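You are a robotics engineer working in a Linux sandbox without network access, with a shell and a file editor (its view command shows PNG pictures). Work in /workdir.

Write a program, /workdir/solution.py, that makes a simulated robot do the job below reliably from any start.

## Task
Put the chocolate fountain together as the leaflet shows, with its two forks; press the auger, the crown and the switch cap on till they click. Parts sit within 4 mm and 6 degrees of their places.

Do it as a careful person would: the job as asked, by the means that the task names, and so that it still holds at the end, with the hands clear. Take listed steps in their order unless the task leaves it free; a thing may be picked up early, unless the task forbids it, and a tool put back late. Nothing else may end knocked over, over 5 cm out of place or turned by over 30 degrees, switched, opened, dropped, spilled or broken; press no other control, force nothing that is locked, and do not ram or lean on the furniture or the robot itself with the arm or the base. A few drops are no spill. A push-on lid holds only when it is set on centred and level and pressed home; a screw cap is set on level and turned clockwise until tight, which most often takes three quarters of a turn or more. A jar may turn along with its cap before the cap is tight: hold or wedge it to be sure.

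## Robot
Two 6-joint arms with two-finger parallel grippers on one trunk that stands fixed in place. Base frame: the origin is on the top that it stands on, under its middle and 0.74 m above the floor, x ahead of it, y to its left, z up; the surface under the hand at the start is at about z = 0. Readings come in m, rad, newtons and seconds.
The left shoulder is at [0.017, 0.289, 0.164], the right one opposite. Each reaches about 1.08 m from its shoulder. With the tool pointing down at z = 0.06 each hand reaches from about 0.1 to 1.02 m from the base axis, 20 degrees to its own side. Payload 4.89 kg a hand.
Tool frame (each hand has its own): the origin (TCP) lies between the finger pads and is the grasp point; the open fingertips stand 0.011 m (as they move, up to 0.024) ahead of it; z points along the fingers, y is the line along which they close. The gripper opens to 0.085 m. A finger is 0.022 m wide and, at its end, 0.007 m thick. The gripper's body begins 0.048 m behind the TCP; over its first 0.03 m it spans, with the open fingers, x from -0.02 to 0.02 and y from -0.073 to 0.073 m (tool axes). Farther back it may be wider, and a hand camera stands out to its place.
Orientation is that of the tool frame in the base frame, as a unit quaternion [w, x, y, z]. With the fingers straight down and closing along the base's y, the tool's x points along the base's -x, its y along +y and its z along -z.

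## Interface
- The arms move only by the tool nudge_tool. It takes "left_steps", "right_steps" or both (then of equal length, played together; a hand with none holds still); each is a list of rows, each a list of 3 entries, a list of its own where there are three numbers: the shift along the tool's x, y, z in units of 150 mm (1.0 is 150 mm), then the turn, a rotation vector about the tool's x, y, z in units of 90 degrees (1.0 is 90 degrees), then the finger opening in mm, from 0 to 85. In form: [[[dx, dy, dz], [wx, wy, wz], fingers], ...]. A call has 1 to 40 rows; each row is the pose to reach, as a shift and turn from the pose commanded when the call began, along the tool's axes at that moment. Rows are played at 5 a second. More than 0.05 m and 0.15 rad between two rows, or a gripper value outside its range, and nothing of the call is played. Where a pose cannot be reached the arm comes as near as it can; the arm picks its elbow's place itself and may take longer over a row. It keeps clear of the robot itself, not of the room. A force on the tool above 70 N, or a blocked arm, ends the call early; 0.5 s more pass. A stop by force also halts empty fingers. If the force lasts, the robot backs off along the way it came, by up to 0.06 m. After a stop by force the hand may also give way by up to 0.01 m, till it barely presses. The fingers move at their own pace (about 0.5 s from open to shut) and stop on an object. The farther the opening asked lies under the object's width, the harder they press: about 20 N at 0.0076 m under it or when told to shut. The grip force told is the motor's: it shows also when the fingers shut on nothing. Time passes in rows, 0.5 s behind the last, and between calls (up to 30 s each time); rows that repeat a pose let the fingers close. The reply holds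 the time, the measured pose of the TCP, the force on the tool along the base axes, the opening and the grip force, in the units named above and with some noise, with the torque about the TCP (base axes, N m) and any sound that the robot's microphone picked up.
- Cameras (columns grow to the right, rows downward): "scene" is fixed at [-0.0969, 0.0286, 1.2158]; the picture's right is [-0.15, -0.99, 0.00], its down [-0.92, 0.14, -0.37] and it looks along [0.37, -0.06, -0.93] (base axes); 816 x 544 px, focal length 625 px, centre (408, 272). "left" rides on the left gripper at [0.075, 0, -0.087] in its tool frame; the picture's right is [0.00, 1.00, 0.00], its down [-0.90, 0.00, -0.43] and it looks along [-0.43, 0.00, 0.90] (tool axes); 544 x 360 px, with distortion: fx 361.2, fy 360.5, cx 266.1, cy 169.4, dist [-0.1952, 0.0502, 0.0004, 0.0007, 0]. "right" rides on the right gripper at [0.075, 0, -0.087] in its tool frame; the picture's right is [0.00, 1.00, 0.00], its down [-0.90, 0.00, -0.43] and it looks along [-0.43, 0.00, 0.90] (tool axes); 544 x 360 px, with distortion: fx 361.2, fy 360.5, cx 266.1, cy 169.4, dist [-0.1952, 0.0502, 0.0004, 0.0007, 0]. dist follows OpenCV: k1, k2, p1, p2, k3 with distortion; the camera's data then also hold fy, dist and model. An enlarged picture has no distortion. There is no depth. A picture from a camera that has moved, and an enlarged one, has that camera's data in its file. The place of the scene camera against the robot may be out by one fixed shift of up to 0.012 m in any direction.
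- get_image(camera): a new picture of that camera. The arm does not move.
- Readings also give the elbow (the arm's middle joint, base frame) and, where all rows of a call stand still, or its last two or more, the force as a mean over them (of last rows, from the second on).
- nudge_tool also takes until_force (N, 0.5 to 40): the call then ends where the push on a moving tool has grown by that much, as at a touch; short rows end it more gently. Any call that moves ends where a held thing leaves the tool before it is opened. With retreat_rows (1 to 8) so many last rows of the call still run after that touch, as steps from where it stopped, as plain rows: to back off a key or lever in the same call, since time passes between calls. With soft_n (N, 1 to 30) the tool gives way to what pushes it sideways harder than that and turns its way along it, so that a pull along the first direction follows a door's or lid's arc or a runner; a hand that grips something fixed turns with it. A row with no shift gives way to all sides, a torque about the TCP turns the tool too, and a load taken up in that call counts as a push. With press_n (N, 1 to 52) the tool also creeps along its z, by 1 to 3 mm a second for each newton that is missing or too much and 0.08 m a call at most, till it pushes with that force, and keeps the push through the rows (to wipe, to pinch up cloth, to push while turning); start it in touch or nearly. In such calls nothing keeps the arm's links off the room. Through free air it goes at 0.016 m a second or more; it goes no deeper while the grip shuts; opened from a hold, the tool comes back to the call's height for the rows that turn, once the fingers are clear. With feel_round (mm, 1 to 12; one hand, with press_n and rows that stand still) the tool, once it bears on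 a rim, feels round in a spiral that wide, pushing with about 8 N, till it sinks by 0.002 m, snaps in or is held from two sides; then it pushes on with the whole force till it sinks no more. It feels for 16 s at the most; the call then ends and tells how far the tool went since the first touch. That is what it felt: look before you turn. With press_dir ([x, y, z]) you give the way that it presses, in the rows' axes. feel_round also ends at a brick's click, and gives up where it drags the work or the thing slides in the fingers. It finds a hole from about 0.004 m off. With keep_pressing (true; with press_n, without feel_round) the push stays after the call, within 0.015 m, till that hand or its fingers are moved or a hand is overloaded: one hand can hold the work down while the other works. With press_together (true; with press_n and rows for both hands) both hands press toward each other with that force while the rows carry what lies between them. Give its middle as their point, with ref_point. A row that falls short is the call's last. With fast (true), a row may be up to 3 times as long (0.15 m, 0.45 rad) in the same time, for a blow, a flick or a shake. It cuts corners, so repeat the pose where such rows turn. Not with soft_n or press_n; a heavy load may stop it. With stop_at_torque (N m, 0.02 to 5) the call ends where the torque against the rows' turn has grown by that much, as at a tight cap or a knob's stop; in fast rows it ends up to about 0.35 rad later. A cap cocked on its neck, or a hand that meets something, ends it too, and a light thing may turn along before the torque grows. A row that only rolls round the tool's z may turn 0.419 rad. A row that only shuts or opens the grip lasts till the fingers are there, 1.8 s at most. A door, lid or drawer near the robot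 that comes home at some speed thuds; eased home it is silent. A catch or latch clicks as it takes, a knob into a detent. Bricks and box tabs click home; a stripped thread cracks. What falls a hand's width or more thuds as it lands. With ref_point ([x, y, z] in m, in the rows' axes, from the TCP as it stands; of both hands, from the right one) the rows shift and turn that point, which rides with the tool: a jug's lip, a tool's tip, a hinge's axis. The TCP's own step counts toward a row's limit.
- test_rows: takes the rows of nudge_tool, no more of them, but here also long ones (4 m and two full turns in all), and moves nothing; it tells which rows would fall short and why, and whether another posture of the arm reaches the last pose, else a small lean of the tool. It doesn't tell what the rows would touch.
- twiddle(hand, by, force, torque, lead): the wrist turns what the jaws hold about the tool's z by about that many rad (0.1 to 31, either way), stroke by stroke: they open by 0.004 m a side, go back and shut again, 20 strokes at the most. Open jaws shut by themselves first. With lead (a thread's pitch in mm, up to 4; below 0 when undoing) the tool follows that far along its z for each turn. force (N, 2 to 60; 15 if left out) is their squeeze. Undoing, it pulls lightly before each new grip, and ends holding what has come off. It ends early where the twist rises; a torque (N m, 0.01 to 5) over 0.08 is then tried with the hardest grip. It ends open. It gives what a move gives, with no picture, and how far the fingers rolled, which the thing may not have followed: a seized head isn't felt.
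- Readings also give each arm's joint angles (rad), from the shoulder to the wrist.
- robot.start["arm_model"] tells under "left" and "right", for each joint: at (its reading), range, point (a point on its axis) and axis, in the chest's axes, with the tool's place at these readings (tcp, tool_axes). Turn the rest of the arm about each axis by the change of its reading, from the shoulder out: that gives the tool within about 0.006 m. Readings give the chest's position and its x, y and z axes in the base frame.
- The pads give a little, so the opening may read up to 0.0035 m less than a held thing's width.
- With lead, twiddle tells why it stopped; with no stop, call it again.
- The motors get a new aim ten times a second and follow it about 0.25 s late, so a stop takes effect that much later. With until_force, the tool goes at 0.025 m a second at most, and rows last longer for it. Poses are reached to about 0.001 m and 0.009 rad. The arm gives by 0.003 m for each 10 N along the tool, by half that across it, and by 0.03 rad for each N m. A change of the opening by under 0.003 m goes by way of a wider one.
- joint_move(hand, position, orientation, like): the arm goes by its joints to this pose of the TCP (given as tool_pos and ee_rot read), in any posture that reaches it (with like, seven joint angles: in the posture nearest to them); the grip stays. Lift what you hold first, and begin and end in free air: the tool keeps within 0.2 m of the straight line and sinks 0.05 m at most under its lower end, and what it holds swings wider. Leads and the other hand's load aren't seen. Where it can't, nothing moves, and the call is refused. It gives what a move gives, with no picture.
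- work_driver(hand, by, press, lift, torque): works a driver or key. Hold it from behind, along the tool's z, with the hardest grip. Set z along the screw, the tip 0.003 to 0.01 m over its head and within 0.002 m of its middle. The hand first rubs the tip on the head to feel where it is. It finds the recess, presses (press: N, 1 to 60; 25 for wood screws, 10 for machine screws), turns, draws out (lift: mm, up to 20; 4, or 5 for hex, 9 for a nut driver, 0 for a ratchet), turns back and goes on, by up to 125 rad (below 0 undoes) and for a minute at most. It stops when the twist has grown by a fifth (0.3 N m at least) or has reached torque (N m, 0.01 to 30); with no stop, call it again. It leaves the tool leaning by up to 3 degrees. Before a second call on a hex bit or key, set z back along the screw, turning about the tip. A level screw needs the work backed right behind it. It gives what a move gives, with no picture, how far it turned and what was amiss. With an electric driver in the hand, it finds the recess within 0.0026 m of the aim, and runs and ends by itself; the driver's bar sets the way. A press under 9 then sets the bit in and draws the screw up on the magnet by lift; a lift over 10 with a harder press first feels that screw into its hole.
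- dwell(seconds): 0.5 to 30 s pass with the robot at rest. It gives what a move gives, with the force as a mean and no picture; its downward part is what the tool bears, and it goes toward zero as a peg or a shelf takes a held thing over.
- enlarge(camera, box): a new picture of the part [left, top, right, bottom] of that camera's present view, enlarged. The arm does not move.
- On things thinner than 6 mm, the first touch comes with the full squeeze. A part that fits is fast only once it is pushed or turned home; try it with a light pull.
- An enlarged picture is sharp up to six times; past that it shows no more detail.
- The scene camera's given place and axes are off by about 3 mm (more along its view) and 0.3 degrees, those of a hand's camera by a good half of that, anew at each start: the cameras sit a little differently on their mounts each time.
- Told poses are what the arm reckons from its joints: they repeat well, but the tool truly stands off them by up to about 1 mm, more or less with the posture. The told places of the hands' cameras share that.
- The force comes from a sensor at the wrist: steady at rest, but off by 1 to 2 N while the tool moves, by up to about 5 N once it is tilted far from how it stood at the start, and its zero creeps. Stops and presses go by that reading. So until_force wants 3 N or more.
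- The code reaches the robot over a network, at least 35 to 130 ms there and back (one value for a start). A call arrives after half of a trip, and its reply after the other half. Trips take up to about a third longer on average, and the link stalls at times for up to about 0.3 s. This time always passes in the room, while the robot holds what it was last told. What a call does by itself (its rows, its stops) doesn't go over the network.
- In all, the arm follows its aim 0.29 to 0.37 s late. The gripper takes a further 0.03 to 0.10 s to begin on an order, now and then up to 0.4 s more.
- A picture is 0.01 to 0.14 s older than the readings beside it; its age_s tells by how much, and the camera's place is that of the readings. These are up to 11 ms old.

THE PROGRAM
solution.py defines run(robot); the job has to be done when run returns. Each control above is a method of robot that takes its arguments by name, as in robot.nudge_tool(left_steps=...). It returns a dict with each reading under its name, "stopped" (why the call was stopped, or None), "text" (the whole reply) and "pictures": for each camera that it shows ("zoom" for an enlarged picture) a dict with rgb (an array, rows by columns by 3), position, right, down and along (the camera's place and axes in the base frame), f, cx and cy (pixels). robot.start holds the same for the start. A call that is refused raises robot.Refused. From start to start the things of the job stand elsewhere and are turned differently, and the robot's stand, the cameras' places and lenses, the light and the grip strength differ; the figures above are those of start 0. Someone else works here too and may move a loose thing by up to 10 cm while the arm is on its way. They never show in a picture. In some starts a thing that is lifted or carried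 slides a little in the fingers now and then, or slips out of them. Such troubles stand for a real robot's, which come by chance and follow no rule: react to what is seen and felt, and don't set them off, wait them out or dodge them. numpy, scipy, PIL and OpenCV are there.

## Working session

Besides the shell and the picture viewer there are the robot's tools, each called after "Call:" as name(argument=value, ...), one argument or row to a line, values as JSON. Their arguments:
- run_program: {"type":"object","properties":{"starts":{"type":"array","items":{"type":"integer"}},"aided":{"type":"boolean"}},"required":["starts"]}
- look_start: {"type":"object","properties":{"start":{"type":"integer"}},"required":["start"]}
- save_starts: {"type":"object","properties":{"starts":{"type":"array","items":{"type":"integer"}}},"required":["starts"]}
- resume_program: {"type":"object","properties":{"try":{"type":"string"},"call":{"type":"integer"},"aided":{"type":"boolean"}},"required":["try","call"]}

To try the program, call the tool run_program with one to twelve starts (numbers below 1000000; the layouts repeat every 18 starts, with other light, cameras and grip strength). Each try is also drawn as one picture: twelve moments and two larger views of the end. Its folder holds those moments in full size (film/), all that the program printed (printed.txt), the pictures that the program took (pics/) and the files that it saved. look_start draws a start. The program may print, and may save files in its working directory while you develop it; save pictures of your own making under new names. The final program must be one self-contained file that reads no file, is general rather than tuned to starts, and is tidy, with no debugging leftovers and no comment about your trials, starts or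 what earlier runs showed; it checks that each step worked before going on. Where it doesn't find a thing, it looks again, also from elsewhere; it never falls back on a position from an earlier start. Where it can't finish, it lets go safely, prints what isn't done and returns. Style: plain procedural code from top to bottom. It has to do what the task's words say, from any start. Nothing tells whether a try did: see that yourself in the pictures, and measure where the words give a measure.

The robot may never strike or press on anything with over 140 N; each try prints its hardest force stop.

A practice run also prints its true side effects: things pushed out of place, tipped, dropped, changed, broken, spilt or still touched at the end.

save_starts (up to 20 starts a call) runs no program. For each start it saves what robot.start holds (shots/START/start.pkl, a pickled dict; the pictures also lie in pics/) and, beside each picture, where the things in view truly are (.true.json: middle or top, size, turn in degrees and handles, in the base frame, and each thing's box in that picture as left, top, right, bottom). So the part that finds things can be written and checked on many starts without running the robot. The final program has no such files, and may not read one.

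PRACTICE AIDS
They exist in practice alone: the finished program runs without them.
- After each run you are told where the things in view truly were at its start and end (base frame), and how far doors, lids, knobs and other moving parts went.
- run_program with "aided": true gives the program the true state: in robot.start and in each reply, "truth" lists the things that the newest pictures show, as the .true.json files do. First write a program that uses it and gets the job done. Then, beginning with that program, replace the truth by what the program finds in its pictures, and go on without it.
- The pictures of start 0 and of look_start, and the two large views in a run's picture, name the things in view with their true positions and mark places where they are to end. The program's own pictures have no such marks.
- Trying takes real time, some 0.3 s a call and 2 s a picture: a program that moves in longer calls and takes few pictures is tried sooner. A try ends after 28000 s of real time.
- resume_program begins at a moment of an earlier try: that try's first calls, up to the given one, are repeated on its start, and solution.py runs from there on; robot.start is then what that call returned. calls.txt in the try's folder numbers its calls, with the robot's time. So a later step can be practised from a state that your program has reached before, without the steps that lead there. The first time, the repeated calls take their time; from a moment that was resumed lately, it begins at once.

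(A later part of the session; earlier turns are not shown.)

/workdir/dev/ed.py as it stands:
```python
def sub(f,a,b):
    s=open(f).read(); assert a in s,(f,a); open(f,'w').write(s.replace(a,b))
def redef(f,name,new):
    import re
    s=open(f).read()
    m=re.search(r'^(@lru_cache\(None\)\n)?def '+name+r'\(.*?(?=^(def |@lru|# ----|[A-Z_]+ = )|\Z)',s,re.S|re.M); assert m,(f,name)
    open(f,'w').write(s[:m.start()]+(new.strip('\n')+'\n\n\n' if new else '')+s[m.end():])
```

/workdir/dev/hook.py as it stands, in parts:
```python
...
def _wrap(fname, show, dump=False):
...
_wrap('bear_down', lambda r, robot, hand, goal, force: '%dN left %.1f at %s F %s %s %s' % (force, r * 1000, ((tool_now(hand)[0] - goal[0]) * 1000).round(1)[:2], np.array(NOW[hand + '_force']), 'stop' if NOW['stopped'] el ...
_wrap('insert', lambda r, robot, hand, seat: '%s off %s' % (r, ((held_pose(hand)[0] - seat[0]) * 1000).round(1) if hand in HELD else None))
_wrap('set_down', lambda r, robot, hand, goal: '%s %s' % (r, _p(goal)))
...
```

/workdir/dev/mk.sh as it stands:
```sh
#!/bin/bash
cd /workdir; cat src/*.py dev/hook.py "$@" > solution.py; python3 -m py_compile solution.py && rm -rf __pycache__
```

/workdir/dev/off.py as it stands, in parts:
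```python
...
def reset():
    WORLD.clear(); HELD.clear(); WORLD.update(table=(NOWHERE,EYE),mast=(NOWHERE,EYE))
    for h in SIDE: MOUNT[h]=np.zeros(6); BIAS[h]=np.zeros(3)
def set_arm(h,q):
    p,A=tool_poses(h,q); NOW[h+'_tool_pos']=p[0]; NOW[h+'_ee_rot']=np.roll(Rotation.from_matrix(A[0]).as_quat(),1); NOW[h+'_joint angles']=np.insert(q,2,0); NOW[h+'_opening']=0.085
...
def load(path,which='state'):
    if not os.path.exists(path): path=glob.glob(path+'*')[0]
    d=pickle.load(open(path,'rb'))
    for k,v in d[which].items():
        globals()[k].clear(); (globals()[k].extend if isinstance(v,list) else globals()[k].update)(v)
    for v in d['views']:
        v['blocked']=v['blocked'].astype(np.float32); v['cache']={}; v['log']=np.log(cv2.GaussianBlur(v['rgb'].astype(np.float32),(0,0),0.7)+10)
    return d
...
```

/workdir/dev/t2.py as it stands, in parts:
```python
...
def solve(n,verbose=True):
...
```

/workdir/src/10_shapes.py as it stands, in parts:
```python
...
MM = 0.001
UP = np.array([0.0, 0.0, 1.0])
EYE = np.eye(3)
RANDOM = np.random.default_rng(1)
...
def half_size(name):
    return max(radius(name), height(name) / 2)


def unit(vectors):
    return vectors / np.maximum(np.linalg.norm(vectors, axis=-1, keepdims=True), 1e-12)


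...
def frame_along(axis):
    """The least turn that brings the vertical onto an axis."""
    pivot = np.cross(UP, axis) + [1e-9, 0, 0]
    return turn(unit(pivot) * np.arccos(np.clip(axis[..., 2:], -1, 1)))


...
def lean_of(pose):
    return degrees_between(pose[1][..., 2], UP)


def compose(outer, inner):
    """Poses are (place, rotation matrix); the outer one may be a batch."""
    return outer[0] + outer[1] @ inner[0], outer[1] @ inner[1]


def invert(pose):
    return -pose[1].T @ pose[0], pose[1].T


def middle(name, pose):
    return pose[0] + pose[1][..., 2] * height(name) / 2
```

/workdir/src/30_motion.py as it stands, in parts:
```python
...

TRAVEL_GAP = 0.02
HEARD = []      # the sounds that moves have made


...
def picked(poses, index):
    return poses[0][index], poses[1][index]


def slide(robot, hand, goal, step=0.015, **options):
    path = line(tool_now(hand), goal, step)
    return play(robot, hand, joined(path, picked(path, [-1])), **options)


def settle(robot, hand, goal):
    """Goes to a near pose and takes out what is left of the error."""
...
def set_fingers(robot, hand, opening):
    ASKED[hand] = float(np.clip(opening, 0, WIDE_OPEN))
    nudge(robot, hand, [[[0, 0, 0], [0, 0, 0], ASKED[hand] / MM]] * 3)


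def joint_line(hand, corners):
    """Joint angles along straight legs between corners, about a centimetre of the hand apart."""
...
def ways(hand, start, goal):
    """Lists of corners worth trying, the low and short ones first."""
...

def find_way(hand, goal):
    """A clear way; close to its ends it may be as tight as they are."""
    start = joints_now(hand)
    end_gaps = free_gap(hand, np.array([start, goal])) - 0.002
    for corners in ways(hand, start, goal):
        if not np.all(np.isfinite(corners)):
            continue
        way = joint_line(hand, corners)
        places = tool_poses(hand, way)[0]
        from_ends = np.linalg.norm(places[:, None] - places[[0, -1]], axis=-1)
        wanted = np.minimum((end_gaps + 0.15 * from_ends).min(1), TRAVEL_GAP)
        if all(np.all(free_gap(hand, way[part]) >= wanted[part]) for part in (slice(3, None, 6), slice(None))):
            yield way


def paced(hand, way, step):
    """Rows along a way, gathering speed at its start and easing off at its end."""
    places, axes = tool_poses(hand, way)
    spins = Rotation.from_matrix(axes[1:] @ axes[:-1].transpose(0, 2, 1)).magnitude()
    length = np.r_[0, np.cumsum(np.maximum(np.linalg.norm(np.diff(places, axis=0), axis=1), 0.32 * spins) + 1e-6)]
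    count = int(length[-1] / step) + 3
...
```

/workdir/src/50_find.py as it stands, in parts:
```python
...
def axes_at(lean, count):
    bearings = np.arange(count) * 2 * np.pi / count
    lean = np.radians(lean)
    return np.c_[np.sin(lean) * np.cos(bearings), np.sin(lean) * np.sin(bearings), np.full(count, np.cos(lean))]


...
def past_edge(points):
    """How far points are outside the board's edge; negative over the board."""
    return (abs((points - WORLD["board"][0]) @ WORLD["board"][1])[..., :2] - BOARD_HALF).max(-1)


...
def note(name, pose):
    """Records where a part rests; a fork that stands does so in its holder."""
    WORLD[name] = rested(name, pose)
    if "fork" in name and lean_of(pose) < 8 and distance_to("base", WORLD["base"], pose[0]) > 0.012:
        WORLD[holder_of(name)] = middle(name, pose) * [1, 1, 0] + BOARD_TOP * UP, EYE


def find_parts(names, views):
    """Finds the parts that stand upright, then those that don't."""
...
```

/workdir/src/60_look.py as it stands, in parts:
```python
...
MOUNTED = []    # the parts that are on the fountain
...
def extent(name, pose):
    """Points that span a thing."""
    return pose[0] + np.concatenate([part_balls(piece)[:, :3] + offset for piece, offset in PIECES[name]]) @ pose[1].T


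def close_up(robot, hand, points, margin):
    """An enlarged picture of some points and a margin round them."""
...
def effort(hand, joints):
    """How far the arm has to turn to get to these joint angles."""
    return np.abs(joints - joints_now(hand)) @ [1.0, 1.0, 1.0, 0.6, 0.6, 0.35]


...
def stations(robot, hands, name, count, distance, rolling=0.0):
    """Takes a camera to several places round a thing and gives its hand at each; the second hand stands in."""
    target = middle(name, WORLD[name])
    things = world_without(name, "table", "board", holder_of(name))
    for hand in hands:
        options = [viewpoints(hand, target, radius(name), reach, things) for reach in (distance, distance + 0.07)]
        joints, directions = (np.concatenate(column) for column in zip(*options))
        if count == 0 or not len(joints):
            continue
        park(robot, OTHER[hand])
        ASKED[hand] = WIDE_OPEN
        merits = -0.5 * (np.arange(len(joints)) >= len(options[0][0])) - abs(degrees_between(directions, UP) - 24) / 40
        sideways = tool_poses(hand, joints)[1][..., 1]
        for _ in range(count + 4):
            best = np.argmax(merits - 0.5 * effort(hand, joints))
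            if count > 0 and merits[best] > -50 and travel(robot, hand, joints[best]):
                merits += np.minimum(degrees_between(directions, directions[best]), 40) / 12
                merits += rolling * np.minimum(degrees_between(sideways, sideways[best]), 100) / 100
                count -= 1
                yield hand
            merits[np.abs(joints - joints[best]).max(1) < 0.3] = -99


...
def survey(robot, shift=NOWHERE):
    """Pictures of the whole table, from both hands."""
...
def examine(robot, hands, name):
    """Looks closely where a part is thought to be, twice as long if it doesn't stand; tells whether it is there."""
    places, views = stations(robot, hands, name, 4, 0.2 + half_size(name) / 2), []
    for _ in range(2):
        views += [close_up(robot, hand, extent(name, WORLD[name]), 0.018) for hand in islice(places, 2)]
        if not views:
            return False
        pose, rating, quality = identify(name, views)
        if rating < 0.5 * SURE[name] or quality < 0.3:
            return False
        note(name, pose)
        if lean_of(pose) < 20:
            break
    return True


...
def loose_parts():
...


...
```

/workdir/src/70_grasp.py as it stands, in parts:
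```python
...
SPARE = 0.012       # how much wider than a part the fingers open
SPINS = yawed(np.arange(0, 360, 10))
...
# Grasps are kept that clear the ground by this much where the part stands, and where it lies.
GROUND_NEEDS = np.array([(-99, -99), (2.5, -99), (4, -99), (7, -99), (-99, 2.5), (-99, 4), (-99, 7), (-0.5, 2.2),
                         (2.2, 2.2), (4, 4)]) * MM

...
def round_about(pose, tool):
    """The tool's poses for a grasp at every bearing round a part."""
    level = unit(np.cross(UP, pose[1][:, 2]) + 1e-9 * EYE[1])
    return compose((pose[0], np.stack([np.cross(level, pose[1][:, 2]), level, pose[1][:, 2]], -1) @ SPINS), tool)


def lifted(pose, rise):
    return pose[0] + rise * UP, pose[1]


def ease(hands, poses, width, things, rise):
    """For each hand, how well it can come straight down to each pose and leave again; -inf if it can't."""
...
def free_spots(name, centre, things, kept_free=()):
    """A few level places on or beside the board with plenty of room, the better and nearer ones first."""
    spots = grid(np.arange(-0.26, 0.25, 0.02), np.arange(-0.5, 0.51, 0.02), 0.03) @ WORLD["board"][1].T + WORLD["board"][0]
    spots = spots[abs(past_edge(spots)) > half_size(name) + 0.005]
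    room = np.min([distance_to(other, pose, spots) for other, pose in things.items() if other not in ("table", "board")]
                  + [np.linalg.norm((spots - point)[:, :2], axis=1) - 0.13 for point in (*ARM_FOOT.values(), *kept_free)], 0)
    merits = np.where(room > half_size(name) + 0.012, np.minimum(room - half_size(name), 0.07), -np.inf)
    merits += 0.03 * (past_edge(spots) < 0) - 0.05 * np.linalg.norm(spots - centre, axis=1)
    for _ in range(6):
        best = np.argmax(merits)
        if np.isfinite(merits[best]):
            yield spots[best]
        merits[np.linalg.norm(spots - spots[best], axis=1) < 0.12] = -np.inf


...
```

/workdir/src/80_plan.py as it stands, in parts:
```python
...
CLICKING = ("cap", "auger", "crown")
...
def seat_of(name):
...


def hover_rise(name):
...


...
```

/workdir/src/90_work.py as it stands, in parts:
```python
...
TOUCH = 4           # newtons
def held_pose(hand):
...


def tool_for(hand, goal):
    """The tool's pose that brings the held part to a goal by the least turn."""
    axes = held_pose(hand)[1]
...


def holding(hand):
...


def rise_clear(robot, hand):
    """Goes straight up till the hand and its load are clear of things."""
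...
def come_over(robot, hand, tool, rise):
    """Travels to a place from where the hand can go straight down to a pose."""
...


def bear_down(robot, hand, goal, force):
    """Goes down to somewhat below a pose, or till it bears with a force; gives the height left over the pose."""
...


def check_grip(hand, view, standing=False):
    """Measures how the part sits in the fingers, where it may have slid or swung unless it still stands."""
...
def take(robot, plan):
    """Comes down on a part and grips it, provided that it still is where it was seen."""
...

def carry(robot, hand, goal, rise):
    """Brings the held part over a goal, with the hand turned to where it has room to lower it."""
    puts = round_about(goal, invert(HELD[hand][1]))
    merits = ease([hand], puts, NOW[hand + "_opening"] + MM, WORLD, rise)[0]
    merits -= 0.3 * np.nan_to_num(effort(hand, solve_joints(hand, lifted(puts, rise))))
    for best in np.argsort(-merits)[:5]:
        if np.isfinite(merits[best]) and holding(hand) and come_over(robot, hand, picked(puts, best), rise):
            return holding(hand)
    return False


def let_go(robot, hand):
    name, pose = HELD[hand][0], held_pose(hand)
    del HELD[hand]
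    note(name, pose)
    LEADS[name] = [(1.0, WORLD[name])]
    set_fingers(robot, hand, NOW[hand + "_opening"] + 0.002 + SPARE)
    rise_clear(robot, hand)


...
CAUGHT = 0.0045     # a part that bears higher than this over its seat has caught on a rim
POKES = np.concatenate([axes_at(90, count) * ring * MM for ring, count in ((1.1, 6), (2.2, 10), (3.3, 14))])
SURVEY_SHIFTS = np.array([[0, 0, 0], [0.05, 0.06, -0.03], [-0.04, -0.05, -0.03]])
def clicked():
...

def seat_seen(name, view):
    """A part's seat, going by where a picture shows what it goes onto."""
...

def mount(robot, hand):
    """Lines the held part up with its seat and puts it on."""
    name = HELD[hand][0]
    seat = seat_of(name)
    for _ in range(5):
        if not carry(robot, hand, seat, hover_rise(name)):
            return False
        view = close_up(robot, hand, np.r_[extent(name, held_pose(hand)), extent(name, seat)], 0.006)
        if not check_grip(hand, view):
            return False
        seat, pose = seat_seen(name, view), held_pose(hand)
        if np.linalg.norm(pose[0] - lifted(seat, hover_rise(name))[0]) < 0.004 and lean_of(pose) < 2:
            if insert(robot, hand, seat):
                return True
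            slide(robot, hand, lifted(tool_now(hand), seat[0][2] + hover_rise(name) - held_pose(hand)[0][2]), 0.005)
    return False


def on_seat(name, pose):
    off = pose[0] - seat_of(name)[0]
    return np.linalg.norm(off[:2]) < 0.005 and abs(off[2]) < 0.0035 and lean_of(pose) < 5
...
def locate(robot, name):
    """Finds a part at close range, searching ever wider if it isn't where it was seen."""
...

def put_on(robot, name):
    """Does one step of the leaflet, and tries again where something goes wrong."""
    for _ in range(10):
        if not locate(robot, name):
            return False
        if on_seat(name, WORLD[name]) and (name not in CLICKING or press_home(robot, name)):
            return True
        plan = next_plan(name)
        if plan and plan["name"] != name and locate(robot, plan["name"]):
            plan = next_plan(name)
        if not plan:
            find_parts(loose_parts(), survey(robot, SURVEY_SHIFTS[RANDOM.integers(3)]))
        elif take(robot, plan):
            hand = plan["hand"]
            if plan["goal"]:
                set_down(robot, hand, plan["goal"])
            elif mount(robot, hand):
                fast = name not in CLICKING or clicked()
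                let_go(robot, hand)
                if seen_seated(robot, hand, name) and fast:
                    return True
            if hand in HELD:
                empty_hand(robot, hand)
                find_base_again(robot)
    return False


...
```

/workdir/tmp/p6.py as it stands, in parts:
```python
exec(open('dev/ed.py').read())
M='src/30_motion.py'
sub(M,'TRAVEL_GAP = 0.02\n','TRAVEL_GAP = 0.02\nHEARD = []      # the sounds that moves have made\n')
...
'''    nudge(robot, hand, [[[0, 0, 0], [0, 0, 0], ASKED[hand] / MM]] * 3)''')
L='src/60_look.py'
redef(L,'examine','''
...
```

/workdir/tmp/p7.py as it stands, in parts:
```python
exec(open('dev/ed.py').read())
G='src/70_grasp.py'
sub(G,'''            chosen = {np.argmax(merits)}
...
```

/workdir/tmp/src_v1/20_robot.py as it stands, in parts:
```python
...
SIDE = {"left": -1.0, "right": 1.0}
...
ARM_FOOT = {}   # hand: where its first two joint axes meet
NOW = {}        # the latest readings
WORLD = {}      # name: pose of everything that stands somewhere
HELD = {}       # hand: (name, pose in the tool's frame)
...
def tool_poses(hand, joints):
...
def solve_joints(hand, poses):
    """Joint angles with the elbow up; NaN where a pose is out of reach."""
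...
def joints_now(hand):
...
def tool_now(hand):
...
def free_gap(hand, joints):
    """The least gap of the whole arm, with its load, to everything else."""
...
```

```bash
cd /workdir; export OMP_NUM_THREADS=1 OPENBLAS_NUM_THREADS=1; cat > tmp/p8.py <<'EOF'
exec(open('dev/ed.py').read())
G='src/70_grasp.py'
sub(G,'''GROUND_NEEDS = np.array([(-99, -99), (2.5, -99), (4, -99), (7, -99), (-99, 2.5), (-99, 4), (-99, 7), (-0.5, 2.2),
                         (2.2, 2.2), (4, 4)]) * MM''','''ANY = -np.inf
GROUND_NEEDS = np.array([(ANY, ANY), (2.5, ANY), (4, ANY), (7, ANY), (ANY, 2.5), (ANY, 4), (ANY, 7), (-0.5, 2.2),
                         (2.2, 2.2), (4, 4)]) * MM''')
W='src/90_work.py'
sub(W,'POKES = np.concatenate([axes_at(90, count) * ring * MM for ring, count in ((1.1, 6), (2.2, 10), (3.3, 14))])',
 'POKES = np.concatenate([axes_at(90, count) * ring * MM for ring, count in ((0, 1), (1.0, 6), (2.0, 10), (3.1, 14))])')
redef(W,'insert','''
def felt(robot, hand):
    """The level part of the force on the resting tool."""
    NOW.update(robot.dwell(seconds=0.5))
    return np.array(NOW[hand + "_force"]) * [1, 1, 0]


def poke_round(robot, hand, goal, left, free):
    """Tries places round a goal where the held part has caught, first those that it is pushed toward.

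    Gives the first goal at which it sinks further, and the height that is left there."""
    push = unit(felt(robot, hand) - free)
    for offset in POKES[np.argsort(np.linalg.norm(POKES, axis=1) - 0.45 * POKES @ push)]:
        aim = goal[0] + offset, goal[1]
        if offset.any():
            slide(robot, hand, lifted(tool_now(hand), 0.003))
            slide(robot, hand, lifted(aim, left + 0.003), until_force=TOUCH)
        reached = bear_down(robot, hand, aim, TOUCH)
        if reached < left - 0.003 or clicked() or not holding(hand):
            return aim, reached
    return None, left


def insert(robot, hand, seat):
    """Lowers the held part onto its seat, and pushes it till it clicks if it is one that does."""
    name, goal = HELD[hand][0], tool_for(hand, seat)
    settle(robot, hand, lifted(goal, hover_rise(name) - 0.008))
    HEARD.clear()
    free = felt(robot, hand)
    left = bear_down(robot, hand, goal, TOUCH + 2 * (name == "tower"))
    while goal and left > CAUGHT and holding(hand) and not clicked():
        goal, left = poke_round(robot, hand, goal, left, free)
    down = abs(left) <= CAUGHT and holding(hand)
    for force in (10, 20):
        if down and name in CLICKING and not clicked():
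            bear_down(robot, hand, goal, force)
    return down or clicked()
''')
redef(W,'mount','''
def mount(robot, hand):
    """Lines the held part up with its seat and puts it on; follows the base where that has been pushed a little."""
    name = HELD[hand][0]
    for _ in range(6):
        if not carry(robot, hand, seat_of(name), hover_rise(name)):
            return False
        view = close_up(robot, hand, np.r_[extent(name, held_pose(hand)), extent(name, seat_of(name))], 0.008)
        if not check_grip(hand, view):
            return False
        seat, pose = seat_seen(name, view), held_pose(hand)
        drift = seat[0] - seat_of(name)[0]
        if np.linalg.norm(drift) > 0.0025:
            WORLD.update({thing: (WORLD[thing][0] + drift, WORLD[thing][1]) for thing in ["base"] + MOUNTED})
        if np.linalg.norm(pose[0] - lifted(seat, hover_rise(name))[0]) < 0.005 and lean_of(pose) < 2.5:
            if insert(robot, hand, seat):
                return True
            slide(robot, hand, lifted(tool_now(hand), seat[0][2] + hover_rise(name) - held_pose(hand)[0][2]), 0.005)
    return False
''')
sub(W,'''    set_fingers(robot, hand, NOW[hand + "_opening"] + 0.002 + SPARE)
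    rise_clear(robot, hand)
''','''    opening = NOW[hand + "_opening"] + 0.002
    if lean_of(pose) > 45:
        # The fingers first give only a little, and fence a lying part in till it has stopped rolling.
        set_fingers(robot, hand, opening + 0.002)
        NOW.update(robot.dwell(seconds=3))
    set_fingers(robot, hand, opening + SPARE)
    rise_clear(robot, hand)
''')
# the forks and the auger keep their bearing
sub(G,'''    level = unit(np.cross(UP, pose[1][:, 2]) + 1e-9 * EYE[1])
    return compose((pose[0], np.stack([np.cross(level, pose[1][:, 2]), level, pose[1][:, 2]], -1) @ SPINS), tool)''',
'''    level = unit(np.cross(UP, pose[1][:, 2]) + 1e-9 * EYE[1])
    axes = np.stack([np.cross(level, pose[1][:, 2]), level, pose[1][:, 2]], -1)
    return compose((pose[0], (axes if lean_of(pose) > 5 else pose[1]) @ SPINS), tool)''')
redef(W,'carry','''
def carry(robot, hand, goal, rise):
    """Brings the held part over a goal, turned to where the hand has room; a fork keeps its bearing if it can."""
    name, grip = HELD[hand]
    puts = round_about(compose(tool_for(hand, goal), grip), invert(grip))
    merits = ease([hand], puts, NOW[hand + "_opening"] + MM, WORLD, rise)[0]
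    merits -= 0.3 * np.nan_to_num(effort(hand, solve_joints(hand, lifted(puts, rise))))
    merits[0] += 1.0 if "fork" in name else 0.1
    for best in np.argsort(-merits)[:5]:
        if np.isfinite(merits[best]) and holding(hand) and come_over(robot, hand, picked(puts, best), rise):
            return holding(hand)
    return False
''')
sub(W,'''    for _ in range(10):
        if not locate(robot, name):
            return False
''','''    for attempt in range(12):
        if attempt % 3 == 2:
            look_again(robot, name)
        if not locate(robot, name):
            return False
''')
sub(W,'''        if not plan:
            find_parts(loose_parts(), survey(robot, SURVEY_SHIFTS[RANDOM.integers(3)]))
        elif take(robot, plan):''','''        if plan and take(robot, plan):''')
sub(W,'def put_on(robot, name):','''def look_again(robot, name):
    """Surveys the other loose parts anew, in case one of them has come to stand in the way."""
    find_parts([other for other in loose_parts() if other != name], survey(robot, SURVEY_SHIFTS[RANDOM.integers(3)]))


def put_on(robot, name):''')
# the empty hand travels above everything that may have been moved
M='src/30_motion.py'
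sub(M,'TRAVEL_GAP = 0.02\n','TRAVEL_GAP = 0.02\nOVER_ALL = 0.155    # an empty hand keeps above the tallest loose part, which may not be where it was seen\n')
redef(M,'find_way','''
def find_way(hand, goal):
    """Clear ways, for an empty hand the high ones first; close to its ends a way may be as tight as they are."""
    start, lower = joints_now(hand), []
    end_gaps = free_gap(hand, np.array([start, goal])) - 0.002
    for corners in ways(hand, start, goal):
        if not np.all(np.isfinite(corners)):
            continue
        way = joint_line(hand, corners)
        places = tool_poses(hand, way)[0]
        from_ends = places[:, None] - places[[0, -1]]
        wanted = np.minimum((end_gaps + 0.15 * np.linalg.norm(from_ends, axis=-1)).min(1), TRAVEL_GAP)
        floor = np.minimum((places[[0, -1], 2] + np.linalg.norm(from_ends[..., :2], axis=-1)).min(1), OVER_ALL + 0.025)
        if all(np.all(free_gap(hand, way[part]) >= wanted[part]) for part in (slice(3, None, 6), slice(None))):
            if hand in HELD or np.all(places[:, 2] > floor - 0.01):
                yield way
            else:
                lower.append(way)
    yield from lower
''')
L='src/60_look.py'
sub(L,'stations(robot, hands, name, 4, 0.2 + half_size(name) / 2), []','stations(robot, hands, name, 4, 0.26), []')
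sub(L,'''        sideways = tool_poses(hand, joints)[1][..., 1]
''','''        places, axes = tool_poses(hand, joints)
        merits -= 40 * np.maximum(OVER_ALL + 0.01 - places[:, 2], 0)
        sideways = axes[..., 1]
''')
EOF
python3 tmp/p8.py; python3 - <<'EOF'
exec(open('/workdir/dev/t2.py').read().split("if __name__")[0])
for s,ax in ((30,[-1,0,0]),(30,[1,0,0]),(33,[.68,-.74,0]),(33,[-.68,.74,0])):
    reset(); MOUNTED.clear(); W,L=pickle.load(open(f'tmp/w{s}.pkl','rb')); WORLD.update(W)
    for h in SIDE: set_arm(h,np.array([0,-.55,1.75,1.2,1.57,0]))
    c=middle('cap',WORLD['cap']); c[0]-=0.003*(s==30); ax=unit(np.array(ax,float)); note('cap',(c-ax*0.0085,frame_along(ax)))
    print(s,ax,solve('cap'))
EOF
(python3 dev/t2.py 0 2 4 5 6 8 9 > tmp/o1.txt &  python3 dev/t2.py 10 13 14 16 17 11 > tmp/o2.txt; wait); cat tmp/o1.txt tmp/o2.txt
```

```text
30 [-1.  0.  0.] ('capp r -1.0 t90(11s) ->[496, 235] l90; capp r -0.5 t60', True)
30 [1. 0. 0.] ('capp l -1.1 t-80(9s) ->[496, 235] l90; capp r -0.5 t60', True)
33 [ 0.6766 -0.7363  0.    ] ('capp l -1.9 t-30(6s) ->[214, 179] l90; capp l -0.6 t-30', True)
33 [-0.6766  0.7363  0.    ] ('capp l -2.5 t120(7s) ->[473, -2] l90; capp r -0.9 t-40', True)
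start 0: capp l 1.5 t0 | basn r 2.5 t10 | augr l 3.2 t0 | towr l 2.1 t0 | larr l 1.0 t40 | midr r 1.0 t30 | smar r 0.8 t30 | cron r -0.7 t0 | grek l 3.4 t0 | yelk l 3.4 t0 |  9s
start 2: capp r 1.7 t0 | basn r 2.7 t10 | augr r 3.2 t0 | towr l 2.1 t0 | larr l 1.1 t40 | midr l 0.9 t30 | smar l 1.0 t30 | cron l 0.4 t50 | grek l 3.4 t0 | yelk r 3.4 t0 |  8s
start 4: capp r 1.7 t0 | basn r 2.5 t10 | augr r 3.2 t0 | towr l -0.4 t-100(5s) ->[313, 370] l95; towr l 1.1 t-40 | larr l 1.1 t40 | midr l 1.0 t30 | smar r 0.9 t30 | cron r 1.5 t0 | grek r 3.4 t0 | yelk l 3.4 t0 |  14s
start 5: capp r 1.7 t0 | basn r 2.6 t10 | augr l 3.2 t0 | towr l 0.5 t-30 | larr r -0.2 t40 | midr l 0.8 t10 | smar l 0.8 t20 | cron r 1.5 t0 | grek l 3.4 t0 | yelk l 3.4 t0 |  7s
start 6: capp l 1.7 t0 | basn r 2.6 t20 | augr r 3.2 t0 | towr l 0.2 t-100(5s) ->[413, 220] l95; towr l 1.0 t-30 | larr l 1.0 t40 | midr r 0.6 t40 | smar l 1.0 t30 | cron r 1.1 t0 | grek l 3.4 t0 | yelk r 3.4 t0 |  13s
start 8: capp l 0.9 t0 | basn r 2.7 t10 | augr l 3.2 t0 | towr r 2.1 t0 | larr l 1.0 t40 | midr l 0.8 t10 | smar r 1.0 t30 | cron l 1.3 t10 | grek l 3.4 t0 | yelk r 3.4 t0 |  7s
start 9: capp r 1.6 t0 | basn r 2.6 t20 | augr r 3.2 t0 | towr l 2.0 t0 | larr r 1.1 t40 | midr l 0.9 t30 | smar l 1.0 t30 | cron l -0.8 t70 | grek l 3.4 t0 | yelk r 3.4 t0 |  6s
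start 10: capp r 1.7 t0 | basn r 2.5 t10 | augr r 3.2 t0 | towr l -0.1 t-100(5s) ->[293, 300] l95; towr l 1.3 t-40 | larr r 1.1 t40 | midr l 1.0 t30 | smar r 1.0 t30 | cron r 1.5 t0 | grek l 3.4 t0 | yelk r 3.4 t0 |  15s
start 13: augr r -0.1 t0 ->[593, -540] l0; capp l 1.1 t0 | basn r 2.7 t10 | augr r 3.2 t0 | towr l 2.1 t0 | larr r 1.0 t40 | midr l 1.0 t30 | smar r 1.0 t30 | cron r 1.5 t0 | grek l 3.4 t0 | yelk r 3.4 t0 |  11s
start 14: capp r 1.7 t0 | basn r 2.6 t0 | augr l 3.2 t0 | towr r 2.1 t0 | larr l 1.0 t40 | midr l 1.0 t30 | smar l 1.0 t30 | cron l -0.8 t60 | grek l 3.4 t0 | yelk l 3.4 t0 |  7s
start 16: capp l 1.5 t0 | basn r 2.5 t10 | augr r 3.2 t0 | towr l 2.1 t0 | larr r 1.0 t40 | midr l 1.0 t30 | smar r 1.0 t30 | cron l 1.4 t0 | grek l 3.4 t0 | yelk r 3.4 t0 |  6s
start 17: capp l 1.0 t0 | basn r 2.6 t10 | augr r 3.2 t0 | towr l 2.1 t0 | larr l 0.9 t40 | midr l 1.0 t30 | smar r 1.0 t30 | cron l 1.1 t0 | grek l 3.4 t0 | yelk r 3.4 t0 |  6s
start 11: capp l 1.7 t0 | basn r 2.6 t20 | augr r 3.2 t0 | towr l 2.1 t0 | larr l 1.0 t40 | midr l 0.9 t30 | smar r 0.9 t30 | cron l 1.5 t0 | grek l 3.4 t0 | yelk r 3.4 t0 |  7s
```

```bash
cd /workdir; export OMP_NUM_THREADS=1 OPENBLAS_NUM_THREADS=1; python3 - <<'EOF'
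exec(open('dev/ed.py').read())
sub('src/70_grasp.py','''    spots = spots[abs(past_edge(spots)) > half_size(name) + 0.005]
''','''    spots = spots[(abs(past_edge(spots)) > half_size(name) + 0.005) & (spots[:, 1] > ARM_FOOT["right"][1] + half_size(name))]
''')
sub('src/70_grasp.py','''A few level places on or beside the board with plenty of room, the better and nearer ones first.''','''A few level places with plenty of room and far from the table's edge, the better and nearer ones first.''')
sub('dev/hook.py',"_wrap('insert',","_wrap('felt', lambda r, robot, hand: None)\n_wrap('poke_round', lambda r, robot, hand, goal, left, free: 'from %.1f to %.1f by %s free %s' % (left * 1000, r[1] * 1000, r[0] and ((r[0][0] - goal[0]) * 1000).round(1), free))\n_wrap('insert',")
EOF
python3 dev/t2.py 13; dev/mk.sh
```

```text
start 13: augr l -0.1 t0(6s) ->[113, -160] l0; capp l 1.1 t0 | basn r 2.7 t10 | augr l 3.2 t0 | towr l 2.1 t0 | larr r 1.0 t40 | midr l 1.0 t30 | smar r 1.0 t30 | cron r 1.5 t0 | grek l 3.4 t0 | yelk r 3.4 t0 |  14s
```

Call:
run_program(
  starts=[48,51,49,45,50,23,24,46,52,53,44,47],
)

```text
start 48: the program ran to its end; ended at 698 s after 377 calls; force stops 0; side effects: none; picture: runs/013_start48/film.png
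truly, at the start (base frame, m): fountain basin middle [0.205, 0.225, 0.032], turned 95.0 degrees; fountain tower middle [0.374, 0.27, 0.08], turned -68.0 degrees; large tier middle [0.217, -0.311, 0.031], turned 150.0 degrees; middle tier middle [0.474, 0.081, 0.031], turned 10.0 degrees; small tier middle [0.514, -0.431, 0.025], turned -131.0 degrees; dipping fork middle [0.379, -0.33, 0.075], turned -90.0 degrees; dipping fork middle [0.429, -0.39, 0.075], turned -90.0 degrees; auger middle [0.468, -0.305, 0.078], turned -90.0 degrees; fountain crown middle [0.485, -0.085, 0.027], turned 5.0 degrees; switch cap middle [0.533, 0.194, 0.013], turned 90.0 degrees; fountain leaflet middle [0.64, -0.06, 0.133], turned -90.0 degrees; fountain base middle [0.333, -0.06, 0.056], turned -90.0 degrees; walnut board middle [0.353, -0.06, 0.033], turned -90.0 degrees
truly, at the end (base frame, m): fountain basin middle [0.333, -0.059, 0.09], turned 99.0 degrees; fountain tower middle [0.333, -0.059, 0.142], turned -67.0 degrees; large tier middle [0.333, -0.059, 0.123], turned 150.0 degrees; middle tier middle [0.333, -0.059, 0.153], turned 10.0 degrees; small tier middle [0.333, -0.06, 0.181], turned -81.0 degrees; dipping fork middle [0.311, -0.167, 0.089], turned -90.0 degrees; dipping fork middle [0.358, -0.167, 0.089], turned -91.0 degrees; auger middle [0.333, -0.06, 0.148], turned -49.0 degrees; fountain crown middle [0.333, -0.059, 0.211], turned 5.0 degrees
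The fountain is put together.

start 51: the program ran to its end; ended at 729 s after 424 calls; force stops 0; side effects: none; picture: runs/013_start51/film.png
truly, at the start (base frame, m): fountain basin middle [0.243, 0.323, 0.032], turned -157.0 degrees; fountain tower middle [0.494, 0.336, 0.08], turned -52.0 degrees; large tier middle [0.271, -0.251, 0.031], turned 26.0 degrees; middle tier middle [0.451, 0.21, 0.031], turned -90.0 degrees; small tier middle [0.483, -0.125, 0.031], turned 171.0 degrees; dipping fork middle [0.379, -0.23, 0.075], turned -90.0 degrees; dipping fork middle [0.429, -0.29, 0.075], turned -90.0 degrees; auger middle [0.468, -0.205, 0.078], turned -90.0 degrees; fountain crown middle [0.474, 0.103, 0.027], turned 96.0 degrees; switch cap middle [0.135, 0.053, 0.013], turned -134.0 degrees; fountain leaflet middle [0.645, 0.027, 0.133], turned -89.0 degrees; fountain base middle [0.333, 0.04, 0.056], turned -90.0 degrees
truly, at the end (base frame, m): fountain basin middle [0.332, 0.04, 0.09], turned -157.0 degrees; fountain tower middle [0.333, 0.04, 0.142], turned -102.0 degrees; large tier middle [0.333, 0.039, 0.123], turned -52.0 degrees; middle tier middle [0.333, 0.04, 0.153], turned -90.0 degrees; small tier middle [0.333, 0.039, 0.181], turned 172.0 degrees; dipping fork middle [0.308, -0.068, 0.089], turned -90.0 degrees; dipping fork middle [0.358, -0.068, 0.089], turned -90.0 degrees; auger middle [0.332, 0.04, 0.148], turned -90.0 degrees; fountain crown middle [0.333, 0.04, 0.211], turned 95.0 degrees; switch cap middle [0.332, 0.146, 0.04], turned 7.0 degrees
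The fountain is put together.

start 49: the program ran to its end; ended at 765 s after 441 calls; force stops 0; side effects: none; picture: runs/013_start49/film.png
truly, at the start (base frame, m): fountain basin middle [0.222, 0.206, 0.032], turned -130.0 degrees; fountain tower middle [0.501, 0.224, 0.08], turned -113.0 degrees; large tier middle [0.267, -0.356, 0.031], turned -42.0 degrees; middle tier middle [0.476, 0.036, 0.031], turned -100.0 degrees; small tier middle [0.443, -0.22, 0.031], turned -90.0 degrees; dipping fork middle [0.379, -0.33, 0.075], turned -90.0 degrees; dipping fork middle [0.43, -0.39, 0.075], turned -90.0 degrees; auger middle [0.468, -0.305, 0.078], turned -90.0 degrees; fountain crown middle [0.465, -0.098, 0.027], turned 12.0 degrees; switch cap middle [0.42, -0.339, 0.024], turned 75.0 degrees; fountain base middle [0.333, -0.06, 0.056], turned -90.0 degrees; walnut board middle [0.353, -0.06, 0.033], turned -90.0 degrees; fountain leaflet middle [0.642, -0.044, 0.133], turned -89.0 degrees
truly, at the end (base frame, m): fountain basin middle [0.333, -0.06, 0.09], turned -131.0 degrees; fountain tower middle [0.333, -0.06, 0.142], turned -153.0 degrees; large tier middle [0.333, -0.061, 0.123], turned -42.0 degrees; middle tier middle [0.333, -0.061, 0.153], turned -100.0 degrees; small tier middle [0.333, -0.06, 0.181], turned -90.0 degrees; dipping fork middle [0.31, -0.168, 0.089], turned -90.0 degrees; dipping fork middle [0.359, -0.168, 0.089], turned -91.0 degrees; auger middle [0.333, -0.06, 0.148], turned -93.0 degrees; fountain crown middle [0.333, -0.06, 0.211], turned 5.0 degrees; switch cap middle [0.333, 0.046, 0.04], turned 75.0 degrees
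The fountain is put together.

start 45: the program ran to its end; ended at 696 s after 378 calls; force stops 0; side effects: none; picture: runs/013_start45/film.png
truly, at the start (base frame, m): fountain basin middle [0.212, 0.272, 0.032], turned 179.0 degrees; fountain tower middle [0.419, 0.366, 0.08], turned -18.0 degrees; large tier middle [0.331, -0.35, 0.027], turned 81.0 degrees; middle tier middle [0.482, 0.237, 0.031], turned -91.0 degrees; small tier middle [0.471, -0.056, 0.031], turned -30.0 degrees; dipping fork middle [0.379, -0.23, 0.075], turned -90.0 degrees; dipping fork middle [0.429, -0.29, 0.075], turned -90.0 degrees; auger middle [0.468, -0.205, 0.078], turned -90.0 degrees; switch cap middle [0.354, -0.133, 0.024], turned 97.0 degrees; fountain leaflet middle [0.649, 0.059, 0.133], turned -90.0 degrees; fountain base middle [0.333, 0.04, 0.056], turned -90.0 degrees; walnut board middle [0.353, 0.04, 0.033], turned -90.0 degrees
truly, at the end (base frame, m): fountain basin middle [0.333, 0.04, 0.09], turned 179.0 degrees; fountain tower middle [0.333, 0.041, 0.142], turned -73.0 degrees; large tier middle [0.333, 0.041, 0.123], turned 81.0 degrees; middle tier middle [0.333, 0.04, 0.153], turned -90.0 degrees; small tier middle [0.333, 0.041, 0.181], turned -30.0 degrees; dipping fork middle [0.309, -0.067, 0.089], turned -91.0 degrees; dipping fork middle [0.356, -0.068, 0.089], turned -99.0 degrees; fountain crown middle [0.333, 0.041, 0.211], turned 46.0 degrees
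The fountain is put together.

start 50: the program ran to its end; ended at 661 s after 377 calls; force stops 0; side effects: none; picture: runs/013_start50/film.png
truly, at the start (base frame, m): fountain basin middle [0.181, 0.243, 0.032], turned -69.0 degrees; fountain tower middle [0.395, 0.33, 0.08], turned -103.0 degrees; large tier middle [0.125, -0.188, 0.028], turned -4.0 degrees; middle tier middle [0.401, 0.16, 0.031], turned -90.0 degrees; small tier middle [0.393, -0.17, 0.031], turned -90.0 degrees; dipping fork middle [0.329, -0.28, 0.075], turned -90.0 degrees; dipping fork middle [0.379, -0.34, 0.075], turned -90.0 degrees; auger middle [0.418, -0.255, 0.078], turned -90.0 degrees; fountain crown middle [0.13, -0.054, 0.02], turned -118.0 degrees; switch cap middle [0.442, 0.255, 0.024], turned 84.0 degrees; fountain leaflet middle [0.589, -0.032, 0.133], turned -94.0 degrees; fountain base middle [0.283, -0.01, 0.056], turned -90.0 degrees; walnut board middle [0.303, -0.01, 0.033], turned -90.0 degrees
truly, at the end (base frame, m): fountain basin middle [0.282, -0.01, 0.09], turned -69.0 degrees; fountain tower middle [0.283, -0.01, 0.142], turned -103.0 degrees; large tier middle [0.282, -0.009, 0.123], turned -10.0 degrees; middle tier middle [0.283, -0.01, 0.153], turned -90.0 degrees; small tier middle [0.283, -0.01, 0.181], turned -90.0 degrees; dipping fork middle [0.261, -0.118, 0.089], turned -88.0 degrees; dipping fork middle [0.306, -0.117, 0.089], turned -81.0 degrees; auger middle [0.283, -0.01, 0.148], turned -90.0 degrees; fountain crown middle [0.283, -0.01, 0.211], turned -124.0 degrees; switch cap middle [0.283, 0.096, 0.04], turned 84.0 degrees
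The fountain is put together.

start 23: the program ran to its end; ended at 945 s after 600 calls; force stops 0; side effects: none; picture: runs/013_start23/film.png
truly, at the start (base frame, m): fountain basin middle [0.25, 0.357, 0.032], turned -120.0 degrees; fountain tower middle [-0.002, 0.176, 0.02], turned -91.0 degrees; large tier middle [0.123, 0.051, 0.027], turned -102.0 degrees; middle tier middle [0.502, 0.327, 0.024], turned -87.0 degrees; small tier middle [0.268, -0.298, 0.031], turned -90.0 degrees; dipping fork middle [0.329, -0.23, 0.075], turned -90.0 degrees; dipping fork middle [0.379, -0.29, 0.075], turned -90.0 degrees; auger middle [0.418, -0.205, 0.078], turned -90.0 degrees; fountain crown middle [0.443, -0.009, 0.027], turned 142.0 degrees; switch cap middle [0.414, 0.144, 0.024], turned 113.0 degrees; fountain leaflet middle [0.597, 0.023, 0.133], turned -91.0 degrees; fountain base middle [0.283, 0.04, 0.056], turned -90.0 degrees; walnut board middle [0.303, 0.04, 0.033], turned -90.0 degrees
truly, at the end (base frame, m): fountain basin middle [0.283, 0.039, 0.09], turned -120.0 degrees; fountain tower middle [-0.002, 0.176, 0.02], turned -91.0 degrees; large tier middle [0.123, 0.051, 0.027], turned -102.0 degrees; middle tier middle [0.502, 0.327, 0.024], turned -87.0 degrees; small tier middle [0.268, -0.298, 0.031], turned -90.0 degrees; dipping fork middle [0.329, -0.23, 0.075], turned -90.0 degrees; dipping fork middle [0.379, -0.29, 0.075], turned -90.0 degrees; auger middle [0.283, 0.04, 0.148], turned -90.0 degrees; fountain crown middle [0.443, -0.009, 0.027], turned 142.0 degrees; switch cap middle [0.283, 0.146, 0.04], turned 113.0 degrees
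Not put on: tower, large tier, middle tier, small tier, crown, green fork, yellow fork

start 24: the program ran to its end; ended at 754 s after 438 calls; force stops 0; side effects: none; picture: runs/013_start24/film.png
truly, at the start (base frame, m): fountain basin middle [0.213, 0.242, 0.032], turned -43.0 degrees; fountain tower middle [0.642, 0.209, 0.02], turned 82.0 degrees; large tier middle [0.22, -0.349, 0.031], turned -29.0 degrees; middle tier middle [0.162, -0.027, 0.025], turned 25.0 degrees; small tier middle [0.488, -0.115, 0.031], turned 178.0 degrees; dipping fork middle [0.379, -0.33, 0.075], turned -90.0 degrees; dipping fork middle [0.429, -0.39, 0.075], turned -90.0 degrees; auger middle [0.468, -0.305, 0.078], turned -90.0 degrees; fountain crown middle [0.55, -0.331, 0.012], turned 100.0 degrees; switch cap middle [0.221, -0.168, 0.024], turned 23.0 degrees; fountain leaflet middle [0.645, -0.07, 0.133], turned -90.0 degrees; fountain base middle [0.333, -0.06, 0.056], turned -90.0 degrees; walnut board middle [0.353, -0.06, 0.033], turned -90.0 degrees
truly, at the end (base frame, m): fountain basin middle [0.333, -0.06, 0.09], turned -43.0 degrees; fountain tower middle [0.332, -0.06, 0.142], turned 103.0 degrees; large tier middle [0.332, -0.06, 0.123], turned -30.0 degrees; middle tier middle [0.332, -0.06, 0.153], turned 25.0 degrees; small tier middle [0.332, -0.06, 0.181], turned 177.0 degrees; dipping fork middle [0.31, -0.168, 0.089], turned -90.0 degrees; dipping fork middle [0.357, -0.167, 0.089], turned -72.0 degrees; auger middle [0.332, -0.06, 0.148], turned -60.0 degrees; fountain crown middle [0.332, -0.06, 0.211], turned 100.0 degrees
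The fountain is put together.

start 46: the program ran to its end; ended at 707 s after 414 calls; force stops 0; side effects: none; picture: runs/013_start46/film.png
truly, at the start (base frame, m): fountain basin middle [0.331, 0.386, 0.032], turned -126.0 degrees; fountain tower middle [0.648, 0.316, 0.02], turned 92.0 degrees; large tier middle [0.236, -0.203, 0.031], turned -34.0 degrees; middle tier middle [0.451, 0.21, 0.031], turned -90.0 degrees; small tier middle [0.503, -0.292, 0.031], turned 106.0 degrees; dipping fork middle [0.379, -0.23, 0.075], turned -90.0 degrees; dipping fork middle [0.429, -0.29, 0.075], turned -90.0 degrees; auger middle [0.468, -0.205, 0.078], turned -90.0 degrees; fountain crown middle [0.468, -0.02, 0.027], turned -90.0 degrees; switch cap middle [0.233, 0.055, 0.024], turned -62.0 degrees; fountain leaflet middle [0.64, 0.024, 0.133], turned -88.0 degrees; fountain base middle [0.333, 0.04, 0.056], turned -90.0 degrees; walnut board middle [0.353, 0.04, 0.033], turned -90.0 degrees
truly, at the end (base frame, m): fountain basin middle [0.335, 0.039, 0.09], turned -65.0 degrees; large tier middle [0.335, 0.039, 0.123], turned -94.0 degrees; middle tier middle [0.335, 0.04, 0.153], turned -90.0 degrees; small tier middle [0.335, 0.039, 0.181], turned 106.0 degrees; dipping fork middle [0.311, -0.069, 0.089], turned -90.0 degrees; dipping fork middle [0.359, -0.07, 0.089], turned -91.0 degrees; fountain crown middle [0.335, 0.039, 0.211], turned -89.0 degrees; switch cap middle [0.334, 0.145, 0.04], turned -62.0 degrees
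The fountain is put together.

start 52: the program ran to its end; ended at 630 s after 350 calls; force stops 0; side effects: none; picture: runs/013_start52/film.png
truly, at the start (base frame, m): fountain basin middle [0.309, 0.384, 0.032], turned -98.0 degrees; fountain tower middle [0.477, 0.408, 0.08], turned -115.0 degrees; large tier middle [0.167, -0.198, 0.026], turned 144.0 degrees; middle tier middle [0.451, 0.21, 0.031], turned -90.0 degrees; small tier middle [0.467, -0.369, 0.016], turned 108.0 degrees; dipping fork middle [0.379, -0.23, 0.075], turned -90.0 degrees; dipping fork middle [0.429, -0.29, 0.075], turned -90.0 degrees; auger middle [0.468, -0.205, 0.078], turned -90.0 degrees; fountain crown middle [0.491, -0.275, 0.027], turned 77.0 degrees; switch cap middle [0.354, -0.179, 0.024], turned 10.0 degrees; fountain leaflet middle [0.645, 0.057, 0.133], turned -90.0 degrees; fountain base middle [0.333, 0.04, 0.056], turned -90.0 degrees; walnut board middle [0.353, 0.04, 0.033], turned -90.0 degrees
truly, at the end (base frame, m): fountain basin middle [0.332, 0.039, 0.09], turned -98.0 degrees; fountain tower middle [0.333, 0.039, 0.142], turned -175.0 degrees; large tier middle [0.333, 0.04, 0.123], turned 145.0 degrees; middle tier middle [0.333, 0.039, 0.153], turned -90.0 degrees; small tier middle [0.333, 0.04, 0.181], turned 108.0 degrees; dipping fork middle [0.309, -0.067, 0.089], turned -90.0 degrees; dipping fork middle [0.356, -0.067, 0.089], turned -91.0 degrees; fountain crown middle [0.333, 0.039, 0.211], turned 76.0 degrees; switch cap middle [0.333, 0.146, 0.04], turned 9.0 degrees
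The fountain is put together.

start 53: the program ran to its end; ended at 615 s after 342 calls; force stops 0; side effects: none; picture: runs/013_start53/film.png
truly, at the start (base frame, m): fountain basin middle [0.243, 0.276, 0.032], turned 18.0 degrees; fountain tower middle [0.537, 0.264, 0.065], turned 75.0 degrees; middle tier middle [0.451, 0.153, 0.031], turned 110.0 degrees; small tier middle [0.443, -0.22, 0.031], turned -90.0 degrees; dipping fork middle [0.379, -0.33, 0.075], turned -90.0 degrees; dipping fork middle [0.43, -0.39, 0.075], turned -90.0 degrees; auger middle [0.468, -0.305, 0.078], turned -90.0 degrees; fountain crown middle [0.369, -0.403, 0.027], turned -78.0 degrees; switch cap middle [0.176, -0.029, 0.009], turned 105.0 degrees; fountain leaflet middle [0.638, -0.135, 0.133], turned -93.0 degrees; fountain base middle [0.333, -0.06, 0.056], turned -90.0 degrees; walnut board middle [0.353, -0.06, 0.033], turned -90.0 degrees
truly, at the end (base frame, m): fountain basin middle [0.334, -0.059, 0.09], turned 18.0 degrees; fountain tower middle [0.334, -0.06, 0.142], turned 25.0 degrees; large tier middle [0.334, -0.06, 0.123], turned -118.0 degrees; middle tier middle [0.334, -0.06, 0.153], turned 110.0 degrees; small tier middle [0.334, -0.06, 0.181], turned -90.0 degrees; dipping fork middle [0.309, -0.167, 0.089], turned -90.0 degrees; dipping fork middle [0.358, -0.167, 0.089], turned -91.0 degrees; auger middle [0.333, -0.06, 0.148], turned -50.0 degrees; fountain crown middle [0.334, -0.06, 0.211], turned 1.0 degrees; switch cap middle [0.333, 0.046, 0.04], turned -115.0 degrees
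The fountain is put together.

start 44: the program ran to its end; ended at 642 s after 354 calls; force stops 0; side effects: none; picture: runs/013_start44/film.png
truly, at the start (base frame, m): fountain basin middle [0.263, 0.299, 0.032], turned 160.0 degrees; fountain tower middle [0.418, 0.262, 0.08], turned 144.0 degrees; large tier middle [0.197, -0.281, 0.031], turned -20.0 degrees; middle tier middle [0.544, 0.294, 0.025], turned -130.0 degrees; small tier middle [0.443, -0.17, 0.031], turned -90.0 degrees; dipping fork middle [0.379, -0.28, 0.075], turned -90.0 degrees; dipping fork middle [0.429, -0.34, 0.075], turned -90.0 degrees; auger middle [0.468, -0.255, 0.078], turned -90.0 degrees; fountain crown middle [0.465, 0.016, 0.027], turned -105.0 degrees; fountain leaflet middle [0.641, -0.082, 0.133], turned -89.0 degrees; fountain base middle [0.333, -0.01, 0.056], turned -90.0 degrees; walnut board middle [0.353, -0.01, 0.033], turned -90.0 degrees
truly, at the end (base frame, m): fountain basin middle [0.333, -0.01, 0.09], turned 160.0 degrees; fountain tower middle [0.334, -0.01, 0.142], turned 143.0 degrees; large tier middle [0.334, -0.011, 0.123], turned -20.0 degrees; middle tier middle [0.334, -0.011, 0.153], turned -170.0 degrees; small tier middle [0.334, -0.01, 0.181], turned -90.0 degrees; dipping fork middle [0.308, -0.117, 0.089], turned -90.0 degrees; dipping fork middle [0.357, -0.119, 0.089], turned -90.0 degrees; auger middle [0.333, -0.01, 0.148], turned -90.0 degrees; fountain crown middle [0.334, -0.01, 0.211], turned -105.0 degrees; switch cap middle [0.333, 0.096, 0.04], turned 3.0 degrees
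The fountain is put together.

start 47: the program ran to its end; ended at 616 s after 350 calls; force stops 0; side effects: none; picture: runs/013_start47/film.png
truly, at the start (base frame, m): fountain basin middle [0.226, 0.265, 0.032], turned -64.0 degrees; fountain tower middle [0.451, 0.286, 0.08], turned 28.0 degrees; large tier middle [0.168, -0.107, 0.027], turned -93.0 degrees; middle tier middle [0.446, 0.177, 0.031], turned 10.0 degrees; small tier middle [0.522, -0.427, 0.025], turned 121.0 degrees; dipping fork middle [0.379, -0.33, 0.075], turned -90.0 degrees; dipping fork middle [0.429, -0.39, 0.075], turned -90.0 degrees; auger middle [0.468, -0.305, 0.078], turned -90.0 degrees; fountain crown middle [0.482, -0.082, 0.027], turned -23.0 degrees; switch cap middle [0.507, 0.032, 0.024], turned -165.0 degrees; fountain leaflet middle [0.636, -0.074, 0.133], turned -90.0 degrees; fountain base middle [0.333, -0.06, 0.056], turned -90.0 degrees; walnut board middle [0.353, -0.06, 0.033], turned -90.0 degrees
truly, at the end (base frame, m): fountain basin middle [0.333, -0.06, 0.09], turned -64.0 degrees; fountain tower middle [0.334, -0.06, 0.142], turned -22.0 degrees; large tier middle [0.334, -0.061, 0.123], turned -92.0 degrees; middle tier middle [0.334, -0.06, 0.153], turned 10.0 degrees; small tier middle [0.334, -0.06, 0.181], turned 172.0 degrees; dipping fork middle [0.308, -0.168, 0.089], turned -90.0 degrees; dipping fork middle [0.359, -0.168, 0.089], turned -91.0 degrees; auger middle [0.333, -0.06, 0.148], turned -50.0 degrees; fountain crown middle [0.334, -0.06, 0.211], turned -24.0 degrees; switch cap middle [0.333, 0.046, 0.04], turned -165.0 degrees
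The fountain is put together.
```

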